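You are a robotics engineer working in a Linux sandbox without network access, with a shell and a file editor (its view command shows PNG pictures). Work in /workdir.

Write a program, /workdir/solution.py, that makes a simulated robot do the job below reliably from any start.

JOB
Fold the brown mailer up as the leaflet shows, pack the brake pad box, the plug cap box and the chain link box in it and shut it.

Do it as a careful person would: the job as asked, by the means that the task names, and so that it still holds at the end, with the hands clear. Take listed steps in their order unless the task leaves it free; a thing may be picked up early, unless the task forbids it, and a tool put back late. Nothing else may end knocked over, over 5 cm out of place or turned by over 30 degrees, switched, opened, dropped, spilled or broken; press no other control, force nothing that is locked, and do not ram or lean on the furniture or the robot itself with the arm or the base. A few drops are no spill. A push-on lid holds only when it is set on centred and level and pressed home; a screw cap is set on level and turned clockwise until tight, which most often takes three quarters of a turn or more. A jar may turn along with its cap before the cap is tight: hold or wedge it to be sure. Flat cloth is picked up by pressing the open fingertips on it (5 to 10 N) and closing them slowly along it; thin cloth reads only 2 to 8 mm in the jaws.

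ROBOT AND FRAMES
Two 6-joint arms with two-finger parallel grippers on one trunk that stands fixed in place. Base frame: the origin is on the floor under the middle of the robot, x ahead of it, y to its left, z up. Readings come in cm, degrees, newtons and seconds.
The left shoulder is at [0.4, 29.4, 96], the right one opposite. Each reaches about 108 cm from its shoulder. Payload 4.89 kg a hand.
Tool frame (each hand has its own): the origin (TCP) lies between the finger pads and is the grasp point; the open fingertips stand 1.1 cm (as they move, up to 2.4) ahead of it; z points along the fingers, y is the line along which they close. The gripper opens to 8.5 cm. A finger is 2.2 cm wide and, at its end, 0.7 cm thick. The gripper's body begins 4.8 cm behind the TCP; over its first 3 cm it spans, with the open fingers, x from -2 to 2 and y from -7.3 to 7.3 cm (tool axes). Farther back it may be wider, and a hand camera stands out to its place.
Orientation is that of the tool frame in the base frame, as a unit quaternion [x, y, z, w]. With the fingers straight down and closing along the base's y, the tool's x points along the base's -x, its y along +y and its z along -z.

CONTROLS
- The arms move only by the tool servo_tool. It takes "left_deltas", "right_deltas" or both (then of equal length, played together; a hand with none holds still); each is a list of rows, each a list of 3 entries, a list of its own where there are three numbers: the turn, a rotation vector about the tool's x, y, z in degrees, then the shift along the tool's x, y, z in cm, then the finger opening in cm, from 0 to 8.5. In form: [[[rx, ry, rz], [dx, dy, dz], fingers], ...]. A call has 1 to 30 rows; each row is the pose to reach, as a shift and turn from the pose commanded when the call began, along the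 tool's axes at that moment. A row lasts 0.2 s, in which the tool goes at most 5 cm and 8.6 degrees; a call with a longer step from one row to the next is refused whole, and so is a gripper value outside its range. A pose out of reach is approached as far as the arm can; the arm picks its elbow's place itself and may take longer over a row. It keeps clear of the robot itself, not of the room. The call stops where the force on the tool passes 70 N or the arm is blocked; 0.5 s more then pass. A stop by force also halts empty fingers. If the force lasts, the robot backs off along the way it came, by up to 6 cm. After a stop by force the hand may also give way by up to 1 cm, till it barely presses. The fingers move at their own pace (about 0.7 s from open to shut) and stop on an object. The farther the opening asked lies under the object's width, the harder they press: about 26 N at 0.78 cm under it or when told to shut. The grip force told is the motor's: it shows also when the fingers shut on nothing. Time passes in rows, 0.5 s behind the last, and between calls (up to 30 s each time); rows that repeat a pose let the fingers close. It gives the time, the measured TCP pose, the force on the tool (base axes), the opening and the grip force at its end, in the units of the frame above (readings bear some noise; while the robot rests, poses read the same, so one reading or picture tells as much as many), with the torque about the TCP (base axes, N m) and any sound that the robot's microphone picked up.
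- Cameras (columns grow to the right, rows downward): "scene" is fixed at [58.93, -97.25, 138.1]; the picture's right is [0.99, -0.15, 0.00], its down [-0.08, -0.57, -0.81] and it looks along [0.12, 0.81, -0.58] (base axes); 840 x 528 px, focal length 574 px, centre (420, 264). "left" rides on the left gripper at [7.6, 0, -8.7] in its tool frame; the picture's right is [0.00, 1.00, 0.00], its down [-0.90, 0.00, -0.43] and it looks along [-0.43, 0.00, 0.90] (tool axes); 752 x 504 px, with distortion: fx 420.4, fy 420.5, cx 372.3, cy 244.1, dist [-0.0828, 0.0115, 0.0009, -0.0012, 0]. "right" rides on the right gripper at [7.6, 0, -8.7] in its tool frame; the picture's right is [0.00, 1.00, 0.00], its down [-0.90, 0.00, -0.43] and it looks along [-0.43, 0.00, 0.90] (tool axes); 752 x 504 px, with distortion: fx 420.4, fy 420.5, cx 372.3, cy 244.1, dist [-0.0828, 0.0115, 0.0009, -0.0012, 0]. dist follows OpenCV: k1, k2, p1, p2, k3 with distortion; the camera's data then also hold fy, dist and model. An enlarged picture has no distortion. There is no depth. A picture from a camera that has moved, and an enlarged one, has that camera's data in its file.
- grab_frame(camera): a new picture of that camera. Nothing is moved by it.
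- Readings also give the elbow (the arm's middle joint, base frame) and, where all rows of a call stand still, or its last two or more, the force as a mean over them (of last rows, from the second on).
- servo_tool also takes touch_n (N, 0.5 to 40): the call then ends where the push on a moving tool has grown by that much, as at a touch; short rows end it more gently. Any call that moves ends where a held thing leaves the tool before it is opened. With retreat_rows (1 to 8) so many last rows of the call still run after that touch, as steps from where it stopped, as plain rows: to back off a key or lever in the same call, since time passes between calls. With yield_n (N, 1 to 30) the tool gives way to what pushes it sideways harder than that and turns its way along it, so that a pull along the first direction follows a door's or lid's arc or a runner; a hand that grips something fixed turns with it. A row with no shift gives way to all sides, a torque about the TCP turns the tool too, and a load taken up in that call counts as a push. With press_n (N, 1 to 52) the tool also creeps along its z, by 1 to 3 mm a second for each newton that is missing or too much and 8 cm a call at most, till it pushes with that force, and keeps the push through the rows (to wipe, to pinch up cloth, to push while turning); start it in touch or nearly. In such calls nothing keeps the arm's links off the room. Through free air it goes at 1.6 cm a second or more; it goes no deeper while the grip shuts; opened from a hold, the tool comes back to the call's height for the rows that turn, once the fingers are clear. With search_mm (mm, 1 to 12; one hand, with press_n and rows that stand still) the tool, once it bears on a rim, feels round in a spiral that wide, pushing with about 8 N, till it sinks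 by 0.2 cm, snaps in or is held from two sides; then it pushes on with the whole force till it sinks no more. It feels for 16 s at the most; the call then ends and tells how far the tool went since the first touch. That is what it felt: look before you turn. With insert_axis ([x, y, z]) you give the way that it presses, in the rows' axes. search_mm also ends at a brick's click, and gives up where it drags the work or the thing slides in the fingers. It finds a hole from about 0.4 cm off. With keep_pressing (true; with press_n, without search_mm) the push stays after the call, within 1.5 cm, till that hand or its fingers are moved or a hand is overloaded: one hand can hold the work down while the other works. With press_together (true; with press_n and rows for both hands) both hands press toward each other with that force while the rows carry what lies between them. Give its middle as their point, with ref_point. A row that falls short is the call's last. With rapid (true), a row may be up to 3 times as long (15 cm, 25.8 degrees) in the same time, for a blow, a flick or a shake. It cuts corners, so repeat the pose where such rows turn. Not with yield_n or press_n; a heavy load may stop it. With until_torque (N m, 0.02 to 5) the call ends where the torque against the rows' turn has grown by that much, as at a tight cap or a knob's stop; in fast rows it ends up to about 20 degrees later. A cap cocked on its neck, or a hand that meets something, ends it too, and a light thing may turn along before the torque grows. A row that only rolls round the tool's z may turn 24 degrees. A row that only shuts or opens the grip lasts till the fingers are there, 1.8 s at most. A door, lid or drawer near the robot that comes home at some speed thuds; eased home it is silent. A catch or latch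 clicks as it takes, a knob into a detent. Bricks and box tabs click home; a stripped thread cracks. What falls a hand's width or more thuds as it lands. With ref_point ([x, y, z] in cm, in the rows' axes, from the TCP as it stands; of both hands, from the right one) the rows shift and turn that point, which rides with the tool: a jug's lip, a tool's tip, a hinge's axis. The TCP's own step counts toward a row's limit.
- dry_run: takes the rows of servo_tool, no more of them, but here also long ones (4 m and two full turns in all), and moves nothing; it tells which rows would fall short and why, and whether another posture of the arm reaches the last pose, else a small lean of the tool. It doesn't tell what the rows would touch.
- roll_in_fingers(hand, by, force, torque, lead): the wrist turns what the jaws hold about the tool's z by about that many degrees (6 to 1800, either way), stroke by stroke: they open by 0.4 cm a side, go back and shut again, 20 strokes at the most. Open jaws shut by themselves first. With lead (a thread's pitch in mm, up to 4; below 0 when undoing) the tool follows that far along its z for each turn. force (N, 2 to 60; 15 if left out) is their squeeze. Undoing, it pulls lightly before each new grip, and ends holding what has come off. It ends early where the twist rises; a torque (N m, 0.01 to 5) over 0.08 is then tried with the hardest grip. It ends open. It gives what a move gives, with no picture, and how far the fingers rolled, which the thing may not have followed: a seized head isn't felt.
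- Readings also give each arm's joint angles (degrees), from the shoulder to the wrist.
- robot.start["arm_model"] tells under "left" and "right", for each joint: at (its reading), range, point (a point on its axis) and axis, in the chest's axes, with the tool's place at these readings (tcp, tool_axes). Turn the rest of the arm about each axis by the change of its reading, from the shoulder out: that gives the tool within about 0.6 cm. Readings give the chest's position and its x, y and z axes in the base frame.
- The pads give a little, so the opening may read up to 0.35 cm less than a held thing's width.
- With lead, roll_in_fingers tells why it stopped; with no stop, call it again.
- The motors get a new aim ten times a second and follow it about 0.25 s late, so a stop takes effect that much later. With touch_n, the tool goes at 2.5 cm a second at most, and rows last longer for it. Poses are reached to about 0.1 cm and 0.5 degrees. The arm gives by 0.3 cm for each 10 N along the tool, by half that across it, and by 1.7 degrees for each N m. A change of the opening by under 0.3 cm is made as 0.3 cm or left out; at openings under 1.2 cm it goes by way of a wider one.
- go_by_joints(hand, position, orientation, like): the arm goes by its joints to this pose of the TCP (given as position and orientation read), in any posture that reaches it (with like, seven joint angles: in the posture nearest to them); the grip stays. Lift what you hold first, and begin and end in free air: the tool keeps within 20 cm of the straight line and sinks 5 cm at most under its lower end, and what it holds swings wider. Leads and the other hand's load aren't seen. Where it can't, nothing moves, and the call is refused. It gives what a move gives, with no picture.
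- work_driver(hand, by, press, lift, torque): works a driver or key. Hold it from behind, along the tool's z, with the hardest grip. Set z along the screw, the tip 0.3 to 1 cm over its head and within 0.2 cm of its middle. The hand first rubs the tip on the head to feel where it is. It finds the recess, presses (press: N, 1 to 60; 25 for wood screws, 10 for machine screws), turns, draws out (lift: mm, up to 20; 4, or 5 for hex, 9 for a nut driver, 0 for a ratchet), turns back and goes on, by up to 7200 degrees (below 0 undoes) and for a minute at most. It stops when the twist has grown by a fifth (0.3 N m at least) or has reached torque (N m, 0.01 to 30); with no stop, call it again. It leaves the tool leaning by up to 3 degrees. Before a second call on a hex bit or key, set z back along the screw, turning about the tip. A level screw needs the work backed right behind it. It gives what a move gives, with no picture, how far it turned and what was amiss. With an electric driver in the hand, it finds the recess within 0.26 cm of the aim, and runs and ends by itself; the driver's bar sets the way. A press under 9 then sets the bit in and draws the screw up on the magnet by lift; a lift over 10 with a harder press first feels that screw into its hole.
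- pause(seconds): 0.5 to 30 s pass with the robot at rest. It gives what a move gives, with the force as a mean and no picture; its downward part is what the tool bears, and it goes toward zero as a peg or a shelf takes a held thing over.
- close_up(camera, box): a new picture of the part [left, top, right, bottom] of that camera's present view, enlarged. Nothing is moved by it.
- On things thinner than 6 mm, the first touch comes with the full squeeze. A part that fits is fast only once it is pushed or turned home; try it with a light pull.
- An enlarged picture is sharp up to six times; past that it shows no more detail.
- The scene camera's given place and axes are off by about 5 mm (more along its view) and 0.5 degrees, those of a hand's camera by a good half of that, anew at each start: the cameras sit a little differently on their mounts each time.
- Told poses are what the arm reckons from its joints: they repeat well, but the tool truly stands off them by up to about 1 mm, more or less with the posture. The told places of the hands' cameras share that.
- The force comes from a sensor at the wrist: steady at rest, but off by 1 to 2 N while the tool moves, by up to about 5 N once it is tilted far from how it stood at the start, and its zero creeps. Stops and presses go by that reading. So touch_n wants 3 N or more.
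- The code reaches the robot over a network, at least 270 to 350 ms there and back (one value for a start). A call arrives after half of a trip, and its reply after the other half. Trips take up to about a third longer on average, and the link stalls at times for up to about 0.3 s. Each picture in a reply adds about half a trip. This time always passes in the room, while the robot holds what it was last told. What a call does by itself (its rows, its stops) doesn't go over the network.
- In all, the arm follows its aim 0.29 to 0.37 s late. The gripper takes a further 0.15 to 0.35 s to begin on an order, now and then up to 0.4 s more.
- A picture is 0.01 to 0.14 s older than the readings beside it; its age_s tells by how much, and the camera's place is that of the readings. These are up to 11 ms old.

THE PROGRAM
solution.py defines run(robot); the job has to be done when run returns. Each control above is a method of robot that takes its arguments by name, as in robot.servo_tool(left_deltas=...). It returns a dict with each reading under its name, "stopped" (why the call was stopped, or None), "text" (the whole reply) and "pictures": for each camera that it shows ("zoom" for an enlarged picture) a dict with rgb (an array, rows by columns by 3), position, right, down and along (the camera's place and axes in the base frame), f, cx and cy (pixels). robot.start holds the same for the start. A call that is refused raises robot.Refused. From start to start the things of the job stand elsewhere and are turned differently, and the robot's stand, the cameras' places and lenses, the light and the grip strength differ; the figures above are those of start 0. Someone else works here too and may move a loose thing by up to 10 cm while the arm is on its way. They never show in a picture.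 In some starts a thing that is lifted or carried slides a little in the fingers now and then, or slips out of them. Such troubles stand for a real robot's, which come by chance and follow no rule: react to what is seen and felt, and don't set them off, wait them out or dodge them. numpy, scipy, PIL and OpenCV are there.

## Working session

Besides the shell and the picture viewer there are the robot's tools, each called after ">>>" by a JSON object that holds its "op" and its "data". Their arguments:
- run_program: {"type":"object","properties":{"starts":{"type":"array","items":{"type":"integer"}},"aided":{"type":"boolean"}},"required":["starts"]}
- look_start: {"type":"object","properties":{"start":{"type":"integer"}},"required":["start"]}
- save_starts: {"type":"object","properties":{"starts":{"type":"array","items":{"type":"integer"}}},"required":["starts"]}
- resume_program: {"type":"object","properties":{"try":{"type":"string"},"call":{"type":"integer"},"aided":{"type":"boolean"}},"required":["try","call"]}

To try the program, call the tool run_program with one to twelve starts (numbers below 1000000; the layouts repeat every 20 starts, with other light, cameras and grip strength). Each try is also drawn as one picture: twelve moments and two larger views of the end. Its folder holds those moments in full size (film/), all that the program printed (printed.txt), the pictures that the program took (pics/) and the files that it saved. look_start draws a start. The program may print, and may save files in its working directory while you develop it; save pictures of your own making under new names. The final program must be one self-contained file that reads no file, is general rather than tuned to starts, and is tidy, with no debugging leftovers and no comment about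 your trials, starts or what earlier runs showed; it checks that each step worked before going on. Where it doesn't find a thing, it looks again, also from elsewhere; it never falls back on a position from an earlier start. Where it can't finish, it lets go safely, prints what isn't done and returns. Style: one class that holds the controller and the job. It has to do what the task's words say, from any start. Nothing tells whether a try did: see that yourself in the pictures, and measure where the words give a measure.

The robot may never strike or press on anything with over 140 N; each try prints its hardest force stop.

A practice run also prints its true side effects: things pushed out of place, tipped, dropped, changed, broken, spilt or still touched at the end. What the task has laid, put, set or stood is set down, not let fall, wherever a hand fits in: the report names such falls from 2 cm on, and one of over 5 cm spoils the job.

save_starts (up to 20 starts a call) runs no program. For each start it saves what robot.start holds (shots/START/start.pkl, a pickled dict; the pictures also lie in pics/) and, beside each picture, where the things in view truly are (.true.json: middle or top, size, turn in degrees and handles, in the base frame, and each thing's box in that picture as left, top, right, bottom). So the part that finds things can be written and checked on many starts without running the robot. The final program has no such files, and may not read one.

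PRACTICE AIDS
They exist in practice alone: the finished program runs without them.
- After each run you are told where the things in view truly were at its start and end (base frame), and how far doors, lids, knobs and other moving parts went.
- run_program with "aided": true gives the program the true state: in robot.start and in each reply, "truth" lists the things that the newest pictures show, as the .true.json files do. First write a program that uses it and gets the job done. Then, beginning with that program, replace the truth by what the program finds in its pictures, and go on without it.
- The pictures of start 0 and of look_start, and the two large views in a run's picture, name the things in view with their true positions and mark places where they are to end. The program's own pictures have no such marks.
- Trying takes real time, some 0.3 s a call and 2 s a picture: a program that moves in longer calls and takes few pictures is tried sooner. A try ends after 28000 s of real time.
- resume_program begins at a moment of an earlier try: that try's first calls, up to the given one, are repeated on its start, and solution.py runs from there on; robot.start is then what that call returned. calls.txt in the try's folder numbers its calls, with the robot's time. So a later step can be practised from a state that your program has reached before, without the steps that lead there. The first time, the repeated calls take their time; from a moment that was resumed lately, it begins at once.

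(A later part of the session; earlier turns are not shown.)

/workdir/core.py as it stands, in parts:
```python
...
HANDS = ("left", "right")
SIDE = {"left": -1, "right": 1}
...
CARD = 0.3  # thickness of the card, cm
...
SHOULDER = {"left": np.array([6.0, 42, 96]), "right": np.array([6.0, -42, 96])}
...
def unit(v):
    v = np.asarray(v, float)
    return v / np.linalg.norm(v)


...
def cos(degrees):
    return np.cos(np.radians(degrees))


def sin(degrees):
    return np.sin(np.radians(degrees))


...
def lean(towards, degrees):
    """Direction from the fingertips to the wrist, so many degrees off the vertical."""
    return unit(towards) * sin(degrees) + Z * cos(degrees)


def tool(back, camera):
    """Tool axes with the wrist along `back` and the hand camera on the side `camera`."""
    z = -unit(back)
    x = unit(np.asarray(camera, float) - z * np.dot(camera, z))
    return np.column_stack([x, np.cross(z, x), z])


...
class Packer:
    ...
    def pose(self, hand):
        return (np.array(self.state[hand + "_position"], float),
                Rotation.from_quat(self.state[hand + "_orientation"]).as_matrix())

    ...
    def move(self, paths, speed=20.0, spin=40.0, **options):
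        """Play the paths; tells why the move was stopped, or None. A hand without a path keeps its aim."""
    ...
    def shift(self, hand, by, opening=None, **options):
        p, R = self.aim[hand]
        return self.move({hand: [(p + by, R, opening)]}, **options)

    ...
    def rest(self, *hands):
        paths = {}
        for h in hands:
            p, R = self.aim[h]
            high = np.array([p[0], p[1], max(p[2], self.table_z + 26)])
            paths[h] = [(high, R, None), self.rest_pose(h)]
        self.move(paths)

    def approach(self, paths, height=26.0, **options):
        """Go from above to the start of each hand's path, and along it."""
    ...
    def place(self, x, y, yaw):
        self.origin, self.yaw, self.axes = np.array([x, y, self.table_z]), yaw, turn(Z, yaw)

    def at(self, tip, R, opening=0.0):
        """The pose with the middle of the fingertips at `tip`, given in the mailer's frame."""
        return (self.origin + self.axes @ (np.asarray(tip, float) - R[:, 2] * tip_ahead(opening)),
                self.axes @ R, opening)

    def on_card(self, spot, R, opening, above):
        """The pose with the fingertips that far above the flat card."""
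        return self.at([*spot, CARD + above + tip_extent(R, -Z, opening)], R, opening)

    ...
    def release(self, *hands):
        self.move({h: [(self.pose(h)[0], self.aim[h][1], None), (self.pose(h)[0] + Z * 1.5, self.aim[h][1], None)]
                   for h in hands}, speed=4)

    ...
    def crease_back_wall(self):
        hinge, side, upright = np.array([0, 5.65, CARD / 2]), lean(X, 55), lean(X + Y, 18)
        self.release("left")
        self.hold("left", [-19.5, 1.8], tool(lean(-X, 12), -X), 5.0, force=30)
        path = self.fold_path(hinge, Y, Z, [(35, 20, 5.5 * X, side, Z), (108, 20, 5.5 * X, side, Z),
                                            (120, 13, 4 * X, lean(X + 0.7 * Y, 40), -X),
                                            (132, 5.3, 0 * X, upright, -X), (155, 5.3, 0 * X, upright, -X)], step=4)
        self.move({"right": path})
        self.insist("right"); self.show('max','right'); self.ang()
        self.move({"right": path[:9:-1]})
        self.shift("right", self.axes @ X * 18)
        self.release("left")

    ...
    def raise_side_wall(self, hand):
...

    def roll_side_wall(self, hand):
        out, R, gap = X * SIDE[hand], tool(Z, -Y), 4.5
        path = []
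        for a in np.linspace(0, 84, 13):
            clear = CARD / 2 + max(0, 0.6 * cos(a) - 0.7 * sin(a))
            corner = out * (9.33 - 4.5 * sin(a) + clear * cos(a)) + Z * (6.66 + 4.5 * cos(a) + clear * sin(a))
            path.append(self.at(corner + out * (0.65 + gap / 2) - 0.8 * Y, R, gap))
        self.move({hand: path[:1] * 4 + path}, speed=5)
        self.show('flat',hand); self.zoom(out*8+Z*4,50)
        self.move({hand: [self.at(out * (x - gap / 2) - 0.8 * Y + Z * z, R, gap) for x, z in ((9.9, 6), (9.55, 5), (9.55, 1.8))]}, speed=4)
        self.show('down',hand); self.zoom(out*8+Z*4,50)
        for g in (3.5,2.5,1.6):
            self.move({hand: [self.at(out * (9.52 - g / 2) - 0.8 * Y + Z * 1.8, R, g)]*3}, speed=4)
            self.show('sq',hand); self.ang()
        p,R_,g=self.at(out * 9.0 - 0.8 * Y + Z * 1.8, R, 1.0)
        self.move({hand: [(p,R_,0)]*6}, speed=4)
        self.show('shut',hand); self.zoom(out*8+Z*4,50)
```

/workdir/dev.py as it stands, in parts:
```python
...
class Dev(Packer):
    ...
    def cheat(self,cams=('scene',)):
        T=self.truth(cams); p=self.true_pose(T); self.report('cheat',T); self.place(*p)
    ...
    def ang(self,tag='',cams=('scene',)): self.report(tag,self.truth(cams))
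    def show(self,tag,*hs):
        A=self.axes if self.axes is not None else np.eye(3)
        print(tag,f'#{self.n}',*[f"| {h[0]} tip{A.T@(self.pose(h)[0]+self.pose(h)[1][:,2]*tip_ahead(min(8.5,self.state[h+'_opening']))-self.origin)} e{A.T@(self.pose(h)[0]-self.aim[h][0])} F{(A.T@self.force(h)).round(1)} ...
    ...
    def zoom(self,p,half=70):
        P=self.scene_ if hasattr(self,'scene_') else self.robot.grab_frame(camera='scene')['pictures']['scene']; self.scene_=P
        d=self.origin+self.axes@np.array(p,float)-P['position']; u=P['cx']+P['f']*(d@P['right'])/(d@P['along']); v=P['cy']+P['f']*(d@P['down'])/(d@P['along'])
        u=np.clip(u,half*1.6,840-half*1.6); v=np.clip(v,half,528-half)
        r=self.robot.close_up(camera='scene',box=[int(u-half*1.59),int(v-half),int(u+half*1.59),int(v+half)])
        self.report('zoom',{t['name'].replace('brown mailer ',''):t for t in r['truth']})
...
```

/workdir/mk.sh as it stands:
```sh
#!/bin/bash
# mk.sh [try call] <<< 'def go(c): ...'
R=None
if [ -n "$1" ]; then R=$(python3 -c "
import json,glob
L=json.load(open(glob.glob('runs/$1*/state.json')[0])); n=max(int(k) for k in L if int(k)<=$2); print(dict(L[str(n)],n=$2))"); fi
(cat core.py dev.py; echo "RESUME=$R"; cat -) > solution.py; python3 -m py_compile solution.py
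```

>>> {"op": "resume_program", "data": {"try": "021_start9", "call": 75, "aided": true}}

```text
start 9: the program ran to its end; ended at 262 s after 20 calls; force stops 0; side effects: parts mailer is still touched; parts mailer right side is still touched; parts mailer left side is still touched; parts mailer left inner is still touched; picture: runs/022_start9/film.png
truly, at the start (base frame, cm): brown mailer middle [72.3, -11.1, 74.1], turned -89.0 degrees; brake pad box middle [83.0, 23.7, 74.8], turned 144.0 degrees; brown mailer inside top [72.7, -11.1, 74.3], turned -89.0 degrees; plug cap box middle [98.9, -36.7, 74.8], turned 36.0 degrees; chain link box middle [69.7, -45.1, 74.8], turned 106.0 degrees; brown mailer left inner wall middle [72.2, 8.7, 74.1], turned to 0.0 degrees (shut 90.0, open 0.0); brown mailer left wall top middle [72.2, 5.1, 74.1], turned to 0.0 degrees (shut 90.0, open 0.0); brown mailer left front ear middle [63.5, 0.4, 74.1], turned to -0.0 degrees (shut 90.0, open 0.0); brown mailer left outer wall middle [72.2, 1.5, 74.1], turned to -0.0 degrees (shut 90.0, open 0.0); brown mailer left back ear middle [81.0, 0.5, 74.1], turned to 0.0 degrees (shut 90.0, open 0.0); brown mailer front wall middle [63.5, -11.1, 74.1], turned to -0.0 degrees (shut 90.0, open 0.0); brown mailer right inner wall middle [72.5, -30.8, 74.1], turned to 0.0 degrees (shut 90.0, open 0.0); brown mailer right wall top middle [72.5, -27.2, 74.1], turned to 0.0 degrees (shut 90.0, open 0.0); brown mailer left lid wing middle [89.9, -0.3, 74.1], turned to 0.0 degrees (shut 90.0, open 0.0); brown mailer back wall middle [81.3, -11.0, 74.1], turned to -0.0 degrees (shut 90.0, open 0.0); brown mailer right front ear middle [63.7, -22.6, 74.1], turned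 to -0.0 degrees (shut 90.0, open 0.0)
truly, at the end (base frame, cm): brown mailer middle [65.0, 0.3, 74.1], turned -90.0 degrees; brake pad box middle [83.0, 23.7, 74.8], turned 144.0 degrees; brown mailer inside top [65.4, 0.3, 74.3], turned -90.0 degrees; plug cap box middle [98.9, -36.7, 74.8], turned 36.0 degrees; chain link box middle [69.7, -45.1, 74.8], turned 106.0 degrees; brown mailer left inner wall middle [65.1, 9.0, 77.7], turned to 109.3 degrees (shut 90.0, open 0.0); brown mailer left outer wall middle [65.1, 9.7, 77.4], turned to 89.9 degrees (shut 90.0, open 0.0); brown mailer left front ear middle [61.8, 9.4, 77.3], turned to 89.5 degrees (shut 90.0, open 0.0); brown mailer left wall top middle [65.1, 9.3, 80.8], turned to 69.4 degrees (shut 90.0, open 0.0); brown mailer right front ear middle [61.8, -8.5, 77.3], turned to 93.5 degrees (shut 90.0, open 0.0); brown mailer right outer wall middle [65.0, -12.3, 74.1], turned to -0.0 degrees (shut 90.0, open 0.0); brown mailer right back ear middle [68.3, -8.7, 77.4], turned to 88.6 degrees (shut 90.0, open 0.0); brown mailer left back ear middle [68.4, 9.3, 77.4], turned to 89.5 degrees (shut 90.0, open 0.0); brown mailer right wall top middle [65.0, -15.9, 74.1], turned to 0.2 degrees (shut 90.0, open 0.0); brown mailer front wall middle [59.3, 0.4, 77.4], turned to 88.3 degrees (shut 90.0, open 0.0); brown mailer left lid wing middle [71.3, 10.9, 86.1], turned to 1.1 degrees (shut 90.0, open 0.0)
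truly, parts that move: brown mailer left inner wall turns from 90 (shut) to 0 (open) degrees: 0 at the start, 0 to 109.3 on the way, 109.3 at the end; brown mailer left wall top turns from 90 (shut) to 0 (open) degrees: 0 at the start, -0.5 to 99.1 on the way, 69.4 at the end; brown mailer left front ear turns from 90 (shut) to 0 (open) degrees: -0 at the start, -56 to 169.4 on the way, 89.5 at the end; brown mailer left outer wall turns from 90 (shut) to 0 (open) degrees: -0 at the start, -0 to 90.4 on the way, 89.9 at the end; brown mailer left back ear turns from 90 (shut) to 0 (open) degrees: 0 at the start, -40.4 to 172 on the way, 89.5 at the end; brown mailer front wall turns from 90 (shut) to 0 (open) degrees: -0 at the start, -0 to 154.9 on the way, 88.3 at the end; brown mailer right inner wall turns from 90 (shut) to 0 (open) degrees: 0 at the start, 0 to 0 on the way, -0 at the end; brown mailer right wall top turns from 90 (shut) to 0 (open) degrees: 0 at the start, 0 to 0.2 on the way, 0.2 at the end
sq3.5 0.9 #78 | l tip[-7.68 -0.71  1.77] e[ 0.05  0.09 -0.04] F[ 2.8 -0.6 -0.2] g3.52
{'inner wall': 52.5, 'outer wall': 90.1, 'wall top': 98.9}
sq2.5 1.5 #81 | l tip[-8.19 -0.77  1.75] e[ 0.04  0.03 -0.06] F[ 4.3 -1.  -0.6] g2.6
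{'inner wall': 63.1, 'outer wall': 89.2, 'wall top': 98.1}
sq1.9 9.6 #84 | l tip[-8.35 -0.78  1.84] e[0.18 0.02 0.02] F[ 6.6  0.3 -0.3] g2.31
{'inner wall': 74.8, 'outer wall': 89.0, 'wall top': 89.7}
sq1.5 10.3 #87 | l tip[-8.58 -0.77  1.85] e[0.15 0.03 0.04] F[ 7.1 -0.7  0.7] g1.92
{'inner wall': 89.1, 'outer wall': 89.1, 'wall top': 79.8}
sq1.1 8.8 #90 | l tip[-8.82 -0.77  1.93] e[0.12 0.03 0.13] F[ 5.3 -1.   1.3] g1.44
{'inner wall': 103.1, 'outer wall': 89.5, 'wall top': 71.3}
sq0.8 5.9 #93 | l tip[-9.   -0.74  1.91] e[-0.01  0.07  0.11] F[ 1.7 -3.2  2.9] g1.08
{'inner wall': 109.2, 'outer wall': 89.9, 'wall top': 69.4}
time_s: 261.1
left_position: [64.27, 9.31, 78.33]
left_orientation: [-0.001, 1.0, -0.003, -0.002]
left_wrist_force: [-3.2, -1.7, 2.9]
left_mean force: [-3.29, -2.52, 2.68]
left_ft_torque: [0.18, 0.05, -0.06]
left_opening: 1.08
left_finger_force: 5.9
left_joint angles: [17.6, 38.9, 0.0, 93.8, 132.6,  ... elbow: [32.72, -32.5, 127.71]
left joints allow a turn about the tool's z of: [190.0, -150.0]
chest position: [-0.05, 0.0, 95.99]
chest axes: [[1.0, 0.0, 0.0006], [0.0, 1.0, 0.0], [-0.0006, 0.0, 1.0]] ['stopped', 'text', 'time_s', 'left_position', 'left_orientation', 'left_wrist_force', 'left_mean force', 'left_ft_torque', 'left_opening', 'left_finger_force', 'left_joint angles', 'left_elbow', 'right_position', 'right_orientation', 'right_wrist_force', 'right_mean force', 'right_ft_torque', 'right_opening', 'right_finger_force', 'right_joint angles', 'right_elbow', "left joints allow a turn about the tool's z of", 'chest position', 'chest axes', 'truth', 'pictures']
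```

```bash
cd /workdir && python3 - <<'EOF'
s=open('core.py').read()
s=s.replace("; self.show('max','right'); self.ang()","")
a=s.index("        self.move({hand: path[:1] * 4 + path}, speed=5)")
s=s[:a]+'''        def jaws(outside, z, opening):
            return self.at(out * (outside - max(opening, 1.0) / 2) - 0.8 * Y + Z * z, R, opening)

        path = path[:1] * 4 + path + [jaws(9.9, 6, gap), jaws(9.55, 5, gap), jaws(9.55, 1.8, gap)]
        self.move({hand: path}, speed=5)
        self.move({hand: [jaws(9.52, 1.8, g) for g in (4, 3.5, 3, 2.5, 2, 1.6, 1.2) for _ in range(2)]
                   + [jaws(9.5, 1.8, 0.6)] * 7})
        self.show('sq',hand); self.ang('',('scene','left','right'))
        self.move({hand: [jaws(9.5, 0.9, 0.6)]}, speed=1.5)
        self.show('seat',hand); self.ang('',('scene','left','right'))
'''
open('core.py','w').write(s)
EOF
./mk.sh <<'EOF'
def go(c):
    c.robot.n=75; c.edge=63.0; c.place(65,0.3,-90)
    p,R,g=c.on_card([8.5,-0.4],tool(Z,-Y),7,0); c.aim['right']=c.sent['right']=(p-(Z+0.22*unit((p-SHOULDER['right'])*[1,1,0]))*1.35,R); c.grip['right']=7.0
    c.roll_side_wall('left')
    c.move({'left':[(*c.aim['left'],0)]*5}); c.show('shut','left'); c.ang('',('scene','right'))
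    c.release('right'); c.shift('right',Z*8); c.ang('rel')
    c.raise_side_wall('right'); c.show('up'); c.ang()
    c.roll_side_wall('right')
    c.move({h:[(*c.aim[h],2.5)]*4 for h in HANDS}); c.move({h:[(c.aim[h][0]+Z*8,c.aim[h][1],None)] for h in HANDS}); c.rest(*HANDS); c.zoom([0,0,6],70)
EOF
```

```text
(no output)
```

>>> {"op": "resume_program", "data": {"try": "021_start9", "call": 75, "aided": true}}

```text
start 9: the program ran to its end; ended at 303 s after 32 calls; force stops 0; side effects: none; picture: runs/023_start9/film.png
truly, at the start (base frame, cm): brown mailer middle [72.3, -11.1, 74.1], turned -89.0 degrees; brake pad box middle [83.0, 23.7, 74.8], turned 144.0 degrees; brown mailer inside top [72.7, -11.1, 74.3], turned -89.0 degrees; plug cap box middle [98.9, -36.7, 74.8], turned 36.0 degrees; chain link box middle [69.7, -45.1, 74.8], turned 106.0 degrees; brown mailer left inner wall middle [72.2, 8.7, 74.1], turned to 0.0 degrees (shut 90.0, open 0.0); brown mailer left wall top middle [72.2, 5.1, 74.1], turned to 0.0 degrees (shut 90.0, open 0.0); brown mailer left front ear middle [63.5, 0.4, 74.1], turned to -0.0 degrees (shut 90.0, open 0.0); brown mailer left outer wall middle [72.2, 1.5, 74.1], turned to -0.0 degrees (shut 90.0, open 0.0); brown mailer left back ear middle [81.0, 0.5, 74.1], turned to 0.0 degrees (shut 90.0, open 0.0); brown mailer front wall middle [63.5, -11.1, 74.1], turned to -0.0 degrees (shut 90.0, open 0.0); brown mailer right inner wall middle [72.5, -30.8, 74.1], turned to 0.0 degrees (shut 90.0, open 0.0); brown mailer right wall top middle [72.5, -27.2, 74.1], turned to 0.0 degrees (shut 90.0, open 0.0); brown mailer left lid wing middle [89.9, -0.3, 74.1], turned to 0.0 degrees (shut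 90.0, open 0.0); brown mailer back wall middle [81.3, -11.0, 74.1], turned to -0.0 degrees (shut 90.0, open 0.0); brown mailer right front ear middle [63.7, -22.6, 74.1], turned to -0.0 degrees (shut 90.0, open 0.0)
truly, at the end (base frame, cm): brown mailer middle [65.2, 0.3, 74.1], turned -90.0 degrees; brake pad box middle [83.0, 23.7, 74.8], turned 144.0 degrees; brown mailer inside top [65.6, 0.3, 74.3], turned -90.0 degrees; plug cap box middle [98.9, -36.7, 74.8], turned 36.0 degrees; chain link box middle [69.7, -45.1, 74.8], turned 106.0 degrees; brown mailer left lid wing middle [70.8, 10.9, 86.2], turned to 1.1 degrees (shut 90.0, open 0.0); brown mailer right lid wing middle [71.0, -10.3, 86.2], turned to 0.3 degrees (shut 90.0, open 0.0); brown mailer left wall top middle [65.1, 9.3, 80.7], turned to 80.9 degrees (shut 90.0, open 0.0); brown mailer right wall top middle [65.2, -8.7, 80.7], turned to 81.4 degrees (shut 90.0, open 0.0); brown mailer left outer wall middle [65.1, 9.6, 77.4], turned to 89.6 degrees (shut 90.0, open 0.0); brown mailer left front ear middle [61.9, 9.3, 77.3], turned to 89.5 degrees (shut 90.0, open 0.0); brown mailer right front ear middle [62.0, -8.7, 77.3], turned to 89.5 degrees (shut 90.0, open 0.0); brown mailer left inner wall middle [65.1, 8.9, 77.6], turned to 98.4 degrees (shut 90.0, open 0.0); brown mailer right outer wall middle [65.2, -9.1, 77.4], turned to 89.6 degrees (shut 90.0, open 0.0); brown mailer right inner wall middle [65.2, -8.3, 77.6], turned to 97.9 degrees (shut 90.0, open 0.0); brown mailer tuck flap middle [70.9, 0.3, 94.5], turned to 1.0 degrees (shut 90.0, open 0.0)
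truly, parts that move: brown mailer left inner wall turns from 90 (shut) to 0 (open) degrees: 0 at the start, 0 to 108.8 on the way, 98.4 at the end; brown mailer left wall top turns from 90 (shut) to 0 (open) degrees: 0 at the start, 0 to 99.1 on the way, 80.9 at the end; brown mailer left front ear turns from 90 (shut) to 0 (open) degrees: -0 at the start, -0 to 89.9 on the way, 89.5 at the end; brown mailer left outer wall turns from 90 (shut) to 0 (open) degrees: -0 at the start, -0 to 90.3 on the way, 89.6 at the end; brown mailer left back ear turns from 90 (shut) to 0 (open) degrees: 0 at the start, 0 to 90.5 on the way, 89.5 at the end; brown mailer front wall turns from 90 (shut) to 0 (open) degrees: -0 at the start, -0 to 89 on the way, 89 at the end; brown mailer right inner wall turns from 90 (shut) to 0 (open) degrees: 0 at the start, 0 to 101.5 on the way, 97.9 at the end; brown mailer right wall top turns from 90 (shut) to 0 (open) degrees: 0 at the start, 0 to 99.3 on the way, 81.4 at the end
sq #77 | l tip[-8.99 -0.74  1.89] e[0.   0.06 0.09] F[ 1.5 -3.1  3. ] g0.92
  [] #80 B=87 F=88 lFE=90 lI=109 lO=90 lT=71 rBE=89 rFE=94 pose [ 65.     0.3  -90.31] tilt 0 off [0. 0.] -0.3
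   >> 81 heard: click, click
   SND 81 ['heard: click, click'] None
seat #81 | l tip[-9.01 -0.67  1.4 ] e[-0.02  0.13  0.5 ] F[ 0.8 -2.3 12.2] g0.92
  [] #84 B=88 F=88 lFE=90 lI=100 lO=90 lT=81 rBE=89 rFE=94 pose [ 65.     0.3  -90.31] tilt 0 off [0. 0.] -0.3
shut #85 | l tip[-8.99 -0.67  1.36] e[0.   0.13 0.46] F[ 1.  -1.5 11.2] g0.96
  [] #87 B=88 F=88 lFE=90 lI=100 lO=90 lT=81 rBE=89 rFE=94 pose [ 65.     0.3  -90.31] tilt 0 off [0. 0.] -0.3
  [rel] #91 B=88 F=88 lFE=90 lI=100 lO=90 lT=81 rBE=89 rFE=94 pose [ 65.    0.3 -90. ] tilt 0 off [0. 0.] 0.0
up #93 | l tip[-8.98 -0.63  1.28] e[0.01 0.16 0.38] F[1.7 0.9 7.4] g0.96 | r tip[11.06 -0.87 11.27] e[-0.02 -0.08 -0.03] F[ 0.2 -0.5 -1.1] g0.0
  [] #94 F=88 lFE=90 lI=100 lO=90 lT=81 rFE=94 rI=4 rO=84 rT=5 pose [ 65.2    0.3  -89.39] tilt 0 off [0.  0.2] 0.6
sq #96 | r tip[ 8.92 -0.83  2.  ] e[-0.07 -0.03  0.2 ] F[-2.2 -2.4  3.6] g1.52
  [] #99 F=88 lBE=90 lFE=90 lI=100 lO=90 lT=81 rBE=90 rFE=90 rI=102 rO=90 rT=72 pose [ 65.2    0.2  -89.69] tilt 0 off [0.1 0.2] 0.3
   >> 100 heard: click, click
   SND 100 ['heard: click, click'] None
seat #100 | r tip[ 9.09 -0.75  1.33] e[0.09 0.04 0.43] F[ 3.  -1.4 10.7] g0.96
  [] #103 F=89 lBE=90 lFE=90 lI=100 lO=90 lT=81 rBE=90 rFE=90 rI=99 rO=90 rT=81 pose [ 65.2    0.3  -89.69] tilt 0 off [0.  0.2] 0.3
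  [zoom] #107 lFE=90 lI=98 lO=90 lT=81 rFE=90 rI=98 rO=90 rT=81 pose [ 65.2    0.3  -89.69] tilt 0 off [0.  0.2] 0.3
```

```bash
cd /workdir && python3 - <<'EOF'
s=open('core.py').read()
a=s.index("    def roll_side_wall(self")
s=s[:a]+'''    def curl(self, hinge, flat, rise, R, radius, gap, depth, start=0.0):
        """One finger pushes a flap over square; then the jaws slide on, the other finger backing the panel."""
        nose = 1.1 * abs(R[:, 0] @ flat)
        path = []
        for a in np.linspace(start, 84, 13):
            clear = CARD / 2 + max(0, 0.6 * cos(a) - 0.7 * sin(a)) + nose * sin(a)
            corner = flat * (radius * cos(a) + clear * sin(a)) + rise * (radius * sin(a) - clear * cos(a))
            path.append(self.at(hinge + corner - rise * (0.65 + gap / 2), R, gap))
        return path + [self.at(hinge - flat * d + rise * (gap / 2 - behind), R, gap)
                       for behind, d in ((0.57, 0.7), (0.22, 1.7), (0.22, depth))]

    def squeeze(self, hand, seat, rise, thickness, last):
        """Shut the jaws by steps while the backing finger stays at `seat`."""
        R = self.axes.T @ self.aim[hand][1]
        steps = [*np.arange(self.grip[hand] - 0.5, thickness, -0.45)]
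        path = [self.at(seat + rise * g / 2, R, g) for g in steps for _ in range(2)]
        p, R, _ = self.at(seat + rise * thickness / 2, R, thickness)
        self.move({hand: path + [(p, R, last)] * 8})

    def roll_side_wall(self, hand):
        out = X * SIDE[hand]
        hinge = out * 9.33 - 0.8 * Y + 6.66 * Z
        path = self.curl(hinge, Z, -out, tool(Z, -Y), 4.5, 4.5, 4.85)
        self.move({hand: path[:1] * 4 + path}, speed=5)
        self.squeeze(hand, hinge + out * 0.18 - Z * 4.85, -out, 1.0, 0.6)
        self.shift(hand, -Z * 0.9, speed=1.5)

    def move_box_in(self):
        self.move({h: [(self.pose(h)[0] + Z * 0.1, self.aim[h][1], None)] for h in HANDS}, speed=2)
        self.move({h: [(self.aim[h][0] + X * 9, self.aim[h][1], None)] for h in HANDS}, speed=5)
        self.place(self.origin[0] + 9, self.origin[1], self.yaw)
        self.let_go(*HANDS)

    def let_go(self, *hands, opening=2.2):
        self.move({h: [(*self.aim[h], opening)] * 4 + [(self.aim[h][0] - self.aim[h][1][:, 2] * 8, self.aim[h][1], None)]
                   for h in hands}, speed=10)

    def pinch_side_wall(self, hand):
        spot, R = X * SIDE[hand] * 9 - Y * 2.5, tool(Z, -Y)
        self.approach({hand: [self.at(spot + Z * 9, R, 3.0), self.at(spot + Z * 3, R, 3.0)]}, height=20)
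        self.move({hand: [self.at(spot + Z * 3, R, 1.0)[:2] + (0,)] * 6})

    def fold_wing(self, hand):
        out = X * SIDE[hand]
        hinge = out * 8.19 + Y * 5.9 + Z * 12.2
        path = self.curl(hinge, out, -Y, tool(lean(out, 60), Z), 4.0, 3.6, 3.0, start=-12)
        p, R, g = path[0]
        self.approach({hand: [(p + self.axes @ (out * 7 - Y * 0), R, g), path[0]]}, height=16)
        self.move({hand: path}, speed=5)
        self.show('plunge',hand); self.ang()
        self.squeeze(hand, hinge - out * 3.0 + Y * 0.18, -Y, 0.5, 0)
        self.show('sq',hand); self.ang()

    def leave_wing(self, hand):
        out = self.axes @ X * SIDE[hand]
        p, R = self.aim[hand]
        p = p - self.axes @ Y * 2 - R[:, 2] * 0.0
        self.move({hand: [(*self.aim[hand], 2.0)] * 4 + [(p, R, 5.0)] * 4 + [(p + out * 10, R, None)]}, speed=5)

    def fold_tuck(self, hand):
        hinge = Y * 5.9 + Z * 17.6
        path = self.curl(hinge, Z, -Y, tool(Z, X * SIDE[hand]), 4.3, 3.9, 1.75, start=-12)
        self.approach({hand: path[:1]}, height=30)
        self.move({hand: path}, speed=5)
'''
open('core.py','w').write(s)
EOF
./mk.sh 023 100 <<'EOF'
def go(c):
    c.move_box_in(); c.cheat()
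    c.pinch_side_wall('right'); c.show('pinch','right')
    c.fold_wing('left'); c.zoom([0,3,10],70)
    c.let_go('right'); c.shift('right',c.axes@X*12)
    c.fold_wing('right'); c.leave_wing('right'); c.zoom([0,3,10],70)
    c.fold_tuck('right'); c.show('tuck'); c.zoom([0,3,10],70)
    c.leave_wing('left'); c.zoom([0,3,10],70)
EOF
```

```text
(no output)
```

>>> {"op": "resume_program", "data": {"try": "023_start9", "call": 100, "aided": true}}

```text
start 9: the program ran to its end; ended at 365 s after 26 calls; force stops 0; side effects: none; picture: runs/024_start9/film.png
truly, at the start (base frame, cm): brown mailer middle [72.3, -11.1, 74.1], turned -89.0 degrees; brake pad box middle [83.0, 23.7, 74.8], turned 144.0 degrees; brown mailer inside top [72.7, -11.1, 74.3], turned -89.0 degrees; plug cap box middle [98.9, -36.7, 74.8], turned 36.0 degrees; chain link box middle [69.7, -45.1, 74.8], turned 106.0 degrees; brown mailer left inner wall middle [72.2, 8.7, 74.1], turned to 0.0 degrees (shut 90.0, open 0.0); brown mailer left wall top middle [72.2, 5.1, 74.1], turned to 0.0 degrees (shut 90.0, open 0.0); brown mailer left front ear middle [63.5, 0.4, 74.1], turned to -0.0 degrees (shut 90.0, open 0.0); brown mailer left outer wall middle [72.2, 1.5, 74.1], turned to -0.0 degrees (shut 90.0, open 0.0); brown mailer left back ear middle [81.0, 0.5, 74.1], turned to 0.0 degrees (shut 90.0, open 0.0); brown mailer front wall middle [63.5, -11.1, 74.1], turned to -0.0 degrees (shut 90.0, open 0.0); brown mailer right inner wall middle [72.5, -30.8, 74.1], turned to 0.0 degrees (shut 90.0, open 0.0); brown mailer right wall top middle [72.5, -27.2, 74.1], turned to 0.0 degrees (shut 90.0, open 0.0); brown mailer left lid wing middle [89.9, -0.3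, 74.1], turned to 0.0 degrees (shut 90.0, open 0.0); brown mailer back wall middle [81.3, -11.0, 74.1], turned to -0.0 degrees (shut 90.0, open 0.0); brown mailer right front ear middle [63.7, -22.6, 74.1], turned to -0.0 degrees (shut 90.0, open 0.0)
truly, at the end (base frame, cm): brown mailer middle [74.9, -0.7, 74.1], turned -87.0 degrees; brake pad box middle [83.0, 23.7, 74.8], turned 144.0 degrees; brown mailer inside top [75.3, -0.7, 74.3], turned -87.0 degrees; plug cap box middle [98.9, -36.7, 74.8], turned 36.0 degrees; chain link box middle [69.7, -45.1, 74.8], turned 106.0 degrees; brown mailer left lid wing middle [77.7, 7.1, 86.2], turned to 103.6 degrees (shut 90.0, open 0.0); brown mailer left wall top middle [74.3, 8.3, 80.7], turned to 81.0 degrees (shut 90.0, open 0.0); brown mailer tuck flap middle [80.5, -0.3, 94.5], turned to 0.8 degrees (shut 90.0, open 0.0); brown mailer right lid wing middle [78.7, -9.0, 86.2], turned to 81.5 degrees (shut 90.0, open 0.0); brown mailer left outer wall middle [74.3, 8.7, 77.4], turned to 89.6 degrees (shut 90.0, open 0.0); brown mailer left inner wall middle [74.4, 7.9, 77.6], turned to 98.3 degrees (shut 90.0, open 0.0); brown mailer left front ear middle [71.2, 8.1, 77.3], turned to 89.5 degrees (shut 90.0, open 0.0); brown mailer lid middle [80.5, -0.3, 86.1], turned to 0.4 degrees (shut 90.0, open 0.0); brown mailer right wall top middle [75.4, -9.7, 80.7], turned to 81.8 degrees (shut 90.0, open 0.0); brown mailer back wall middle [80.5, -0.3, 77.4], turned to 89.7 degrees (shut 90.0, open 0.0); brown mailer right back ear middle [78.6, -9.5, 77.3], turned to 89.5 degrees (shut 90.0, open 0.0)
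truly, parts that move: brown mailer left inner wall turns from 90 (shut) to 0 (open) degrees: 0 at the start, 0 to 108.8 on the way, 98.3 at the end; brown mailer left wall top turns from 90 (shut) to 0 (open) degrees: 0 at the start, 0 to 99.1 on the way, 81 at the end; brown mailer left front ear turns from 90 (shut) to 0 (open) degrees: -0 at the start, -0 to 89.9 on the way, 89.5 at the end; brown mailer left outer wall turns from 90 (shut) to 0 (open) degrees: -0 at the start, -0 to 90.3 on the way, 89.6 at the end; brown mailer left back ear turns from 90 (shut) to 0 (open) degrees: 0 at the start, 0 to 90.5 on the way, 89.5 at the end; brown mailer front wall turns from 90 (shut) to 0 (open) degrees: -0 at the start, -0 to 89.5 on the way, 89.5 at the end; brown mailer right inner wall turns from 90 (shut) to 0 (open) degrees: 0 at the start, 0 to 101.5 on the way, 97.5 at the end; brown mailer right wall top turns from 90 (shut) to 0 (open) degrees: 0 at the start, 0 to 99.3 on the way, 81.8 at the end
  [cheat] #104 F=89 lFE=90 lI=98 lO=90 lT=81 rBE=90 rFE=90 rI=98 rO=90 rT=81 pose [ 74.1    0.3  -89.38] tilt 0 off [0.  0.1] 0.6
pinch #106 | r tip[ 8.99 -2.54  2.93] e[-0.01 -0.03 -0.07] F[-0.2 -1.  -0.2] g0.96
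plunge #108 | l tip[-5.26  4.27 12.28] e[-0.07 -0.05  0.08] F[-3.   0.7  1.6] g3.64
  [] #109 F=89 lI=98 lW=139 lO=90 lT=81 rBE=90 rFE=90 rI=99 rO=90 rT=82 pose [ 74.1    0.4  -89.38] tilt 1 off [-0.1  0. ] 0.0
sq #110 | l tip[-5.22  5.7  12.3 ] e[-0.04 -0.12  0.1 ] F[-0.4 -1.4  1.4] g0.81
  [] #111 F=89 lI=98 lW=172 lT=81 rBE=90 rFE=90 rI=99 rO=90 rT=82 pose [ 74.1   0.4 -89. ] tilt 0 off [-0.1  0. ] 0.4
  [zoom] #112 F=89 lI=98 lW=172 lT=81 rBE=90 rFE=90 rI=99 rO=90 rT=82 pose [ 74.1   0.4 -89. ] tilt 0 off [-0.1  0. ] 0.4
plunge #116 | r tip[ 5.3   4.29 12.27] e[ 0.1  -0.04  0.07] F[ 2.4  1.4 -1.3] g3.72
  [] #117 lI=98 lW=172 lO=90 lT=81 rBE=90 rI=98 rW=134 rO=90 rT=82 pose [ 74.2    0.5  -89.39] tilt 0 off [-0.2  0.1] -0.0
sq #118 | r tip[ 5.2   5.77 12.23] e[ 0.02 -0.06  0.03] F[ 0.6  0.1 -1.2] g0.75
  [] #119 lI=98 lW=172 lO=90 lT=81 rBE=90 rI=98 rW=172 rO=90 rT=82 pose [ 74.2    0.4  -89.69] tilt 0 off [-0.1  0.1] -0.3
  [zoom] #121 B=90 lI=98 lW=172 lO=90 lT=81 rBE=90 rW=82 rO=90 rT=82 pose [ 74.6    0.   -86.31] tilt 0 off [0.31 0.5 ] 3.1
tuck #123 | l tip[-5.2   5.8  12.28] e[-0.01 -0.04  0.08] F[-1.1  0.6  1.9] g0.75 | r tip[10.96 12.33 22.15] e[12.35  7.17  5.49] F[-0.1 -0.4 -1.1] g3.96
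  [zoom] #124 B=90 F=90 lFE=90 lI=98 lW=172 lO=90 lT=81 rW=82 rT=82 pose [ 74.6   0.  -86. ] tilt 0 off [0.31 0.5 ] 3.4
  [zoom] #126 B=90 lFE=90 lI=98 lW=104 lO=90 lT=81 rBE=90 rW=82 rT=82 pose [ 74.9  -0.7 -87. ] tilt 0 off [1.01 0.79] 2.4
```

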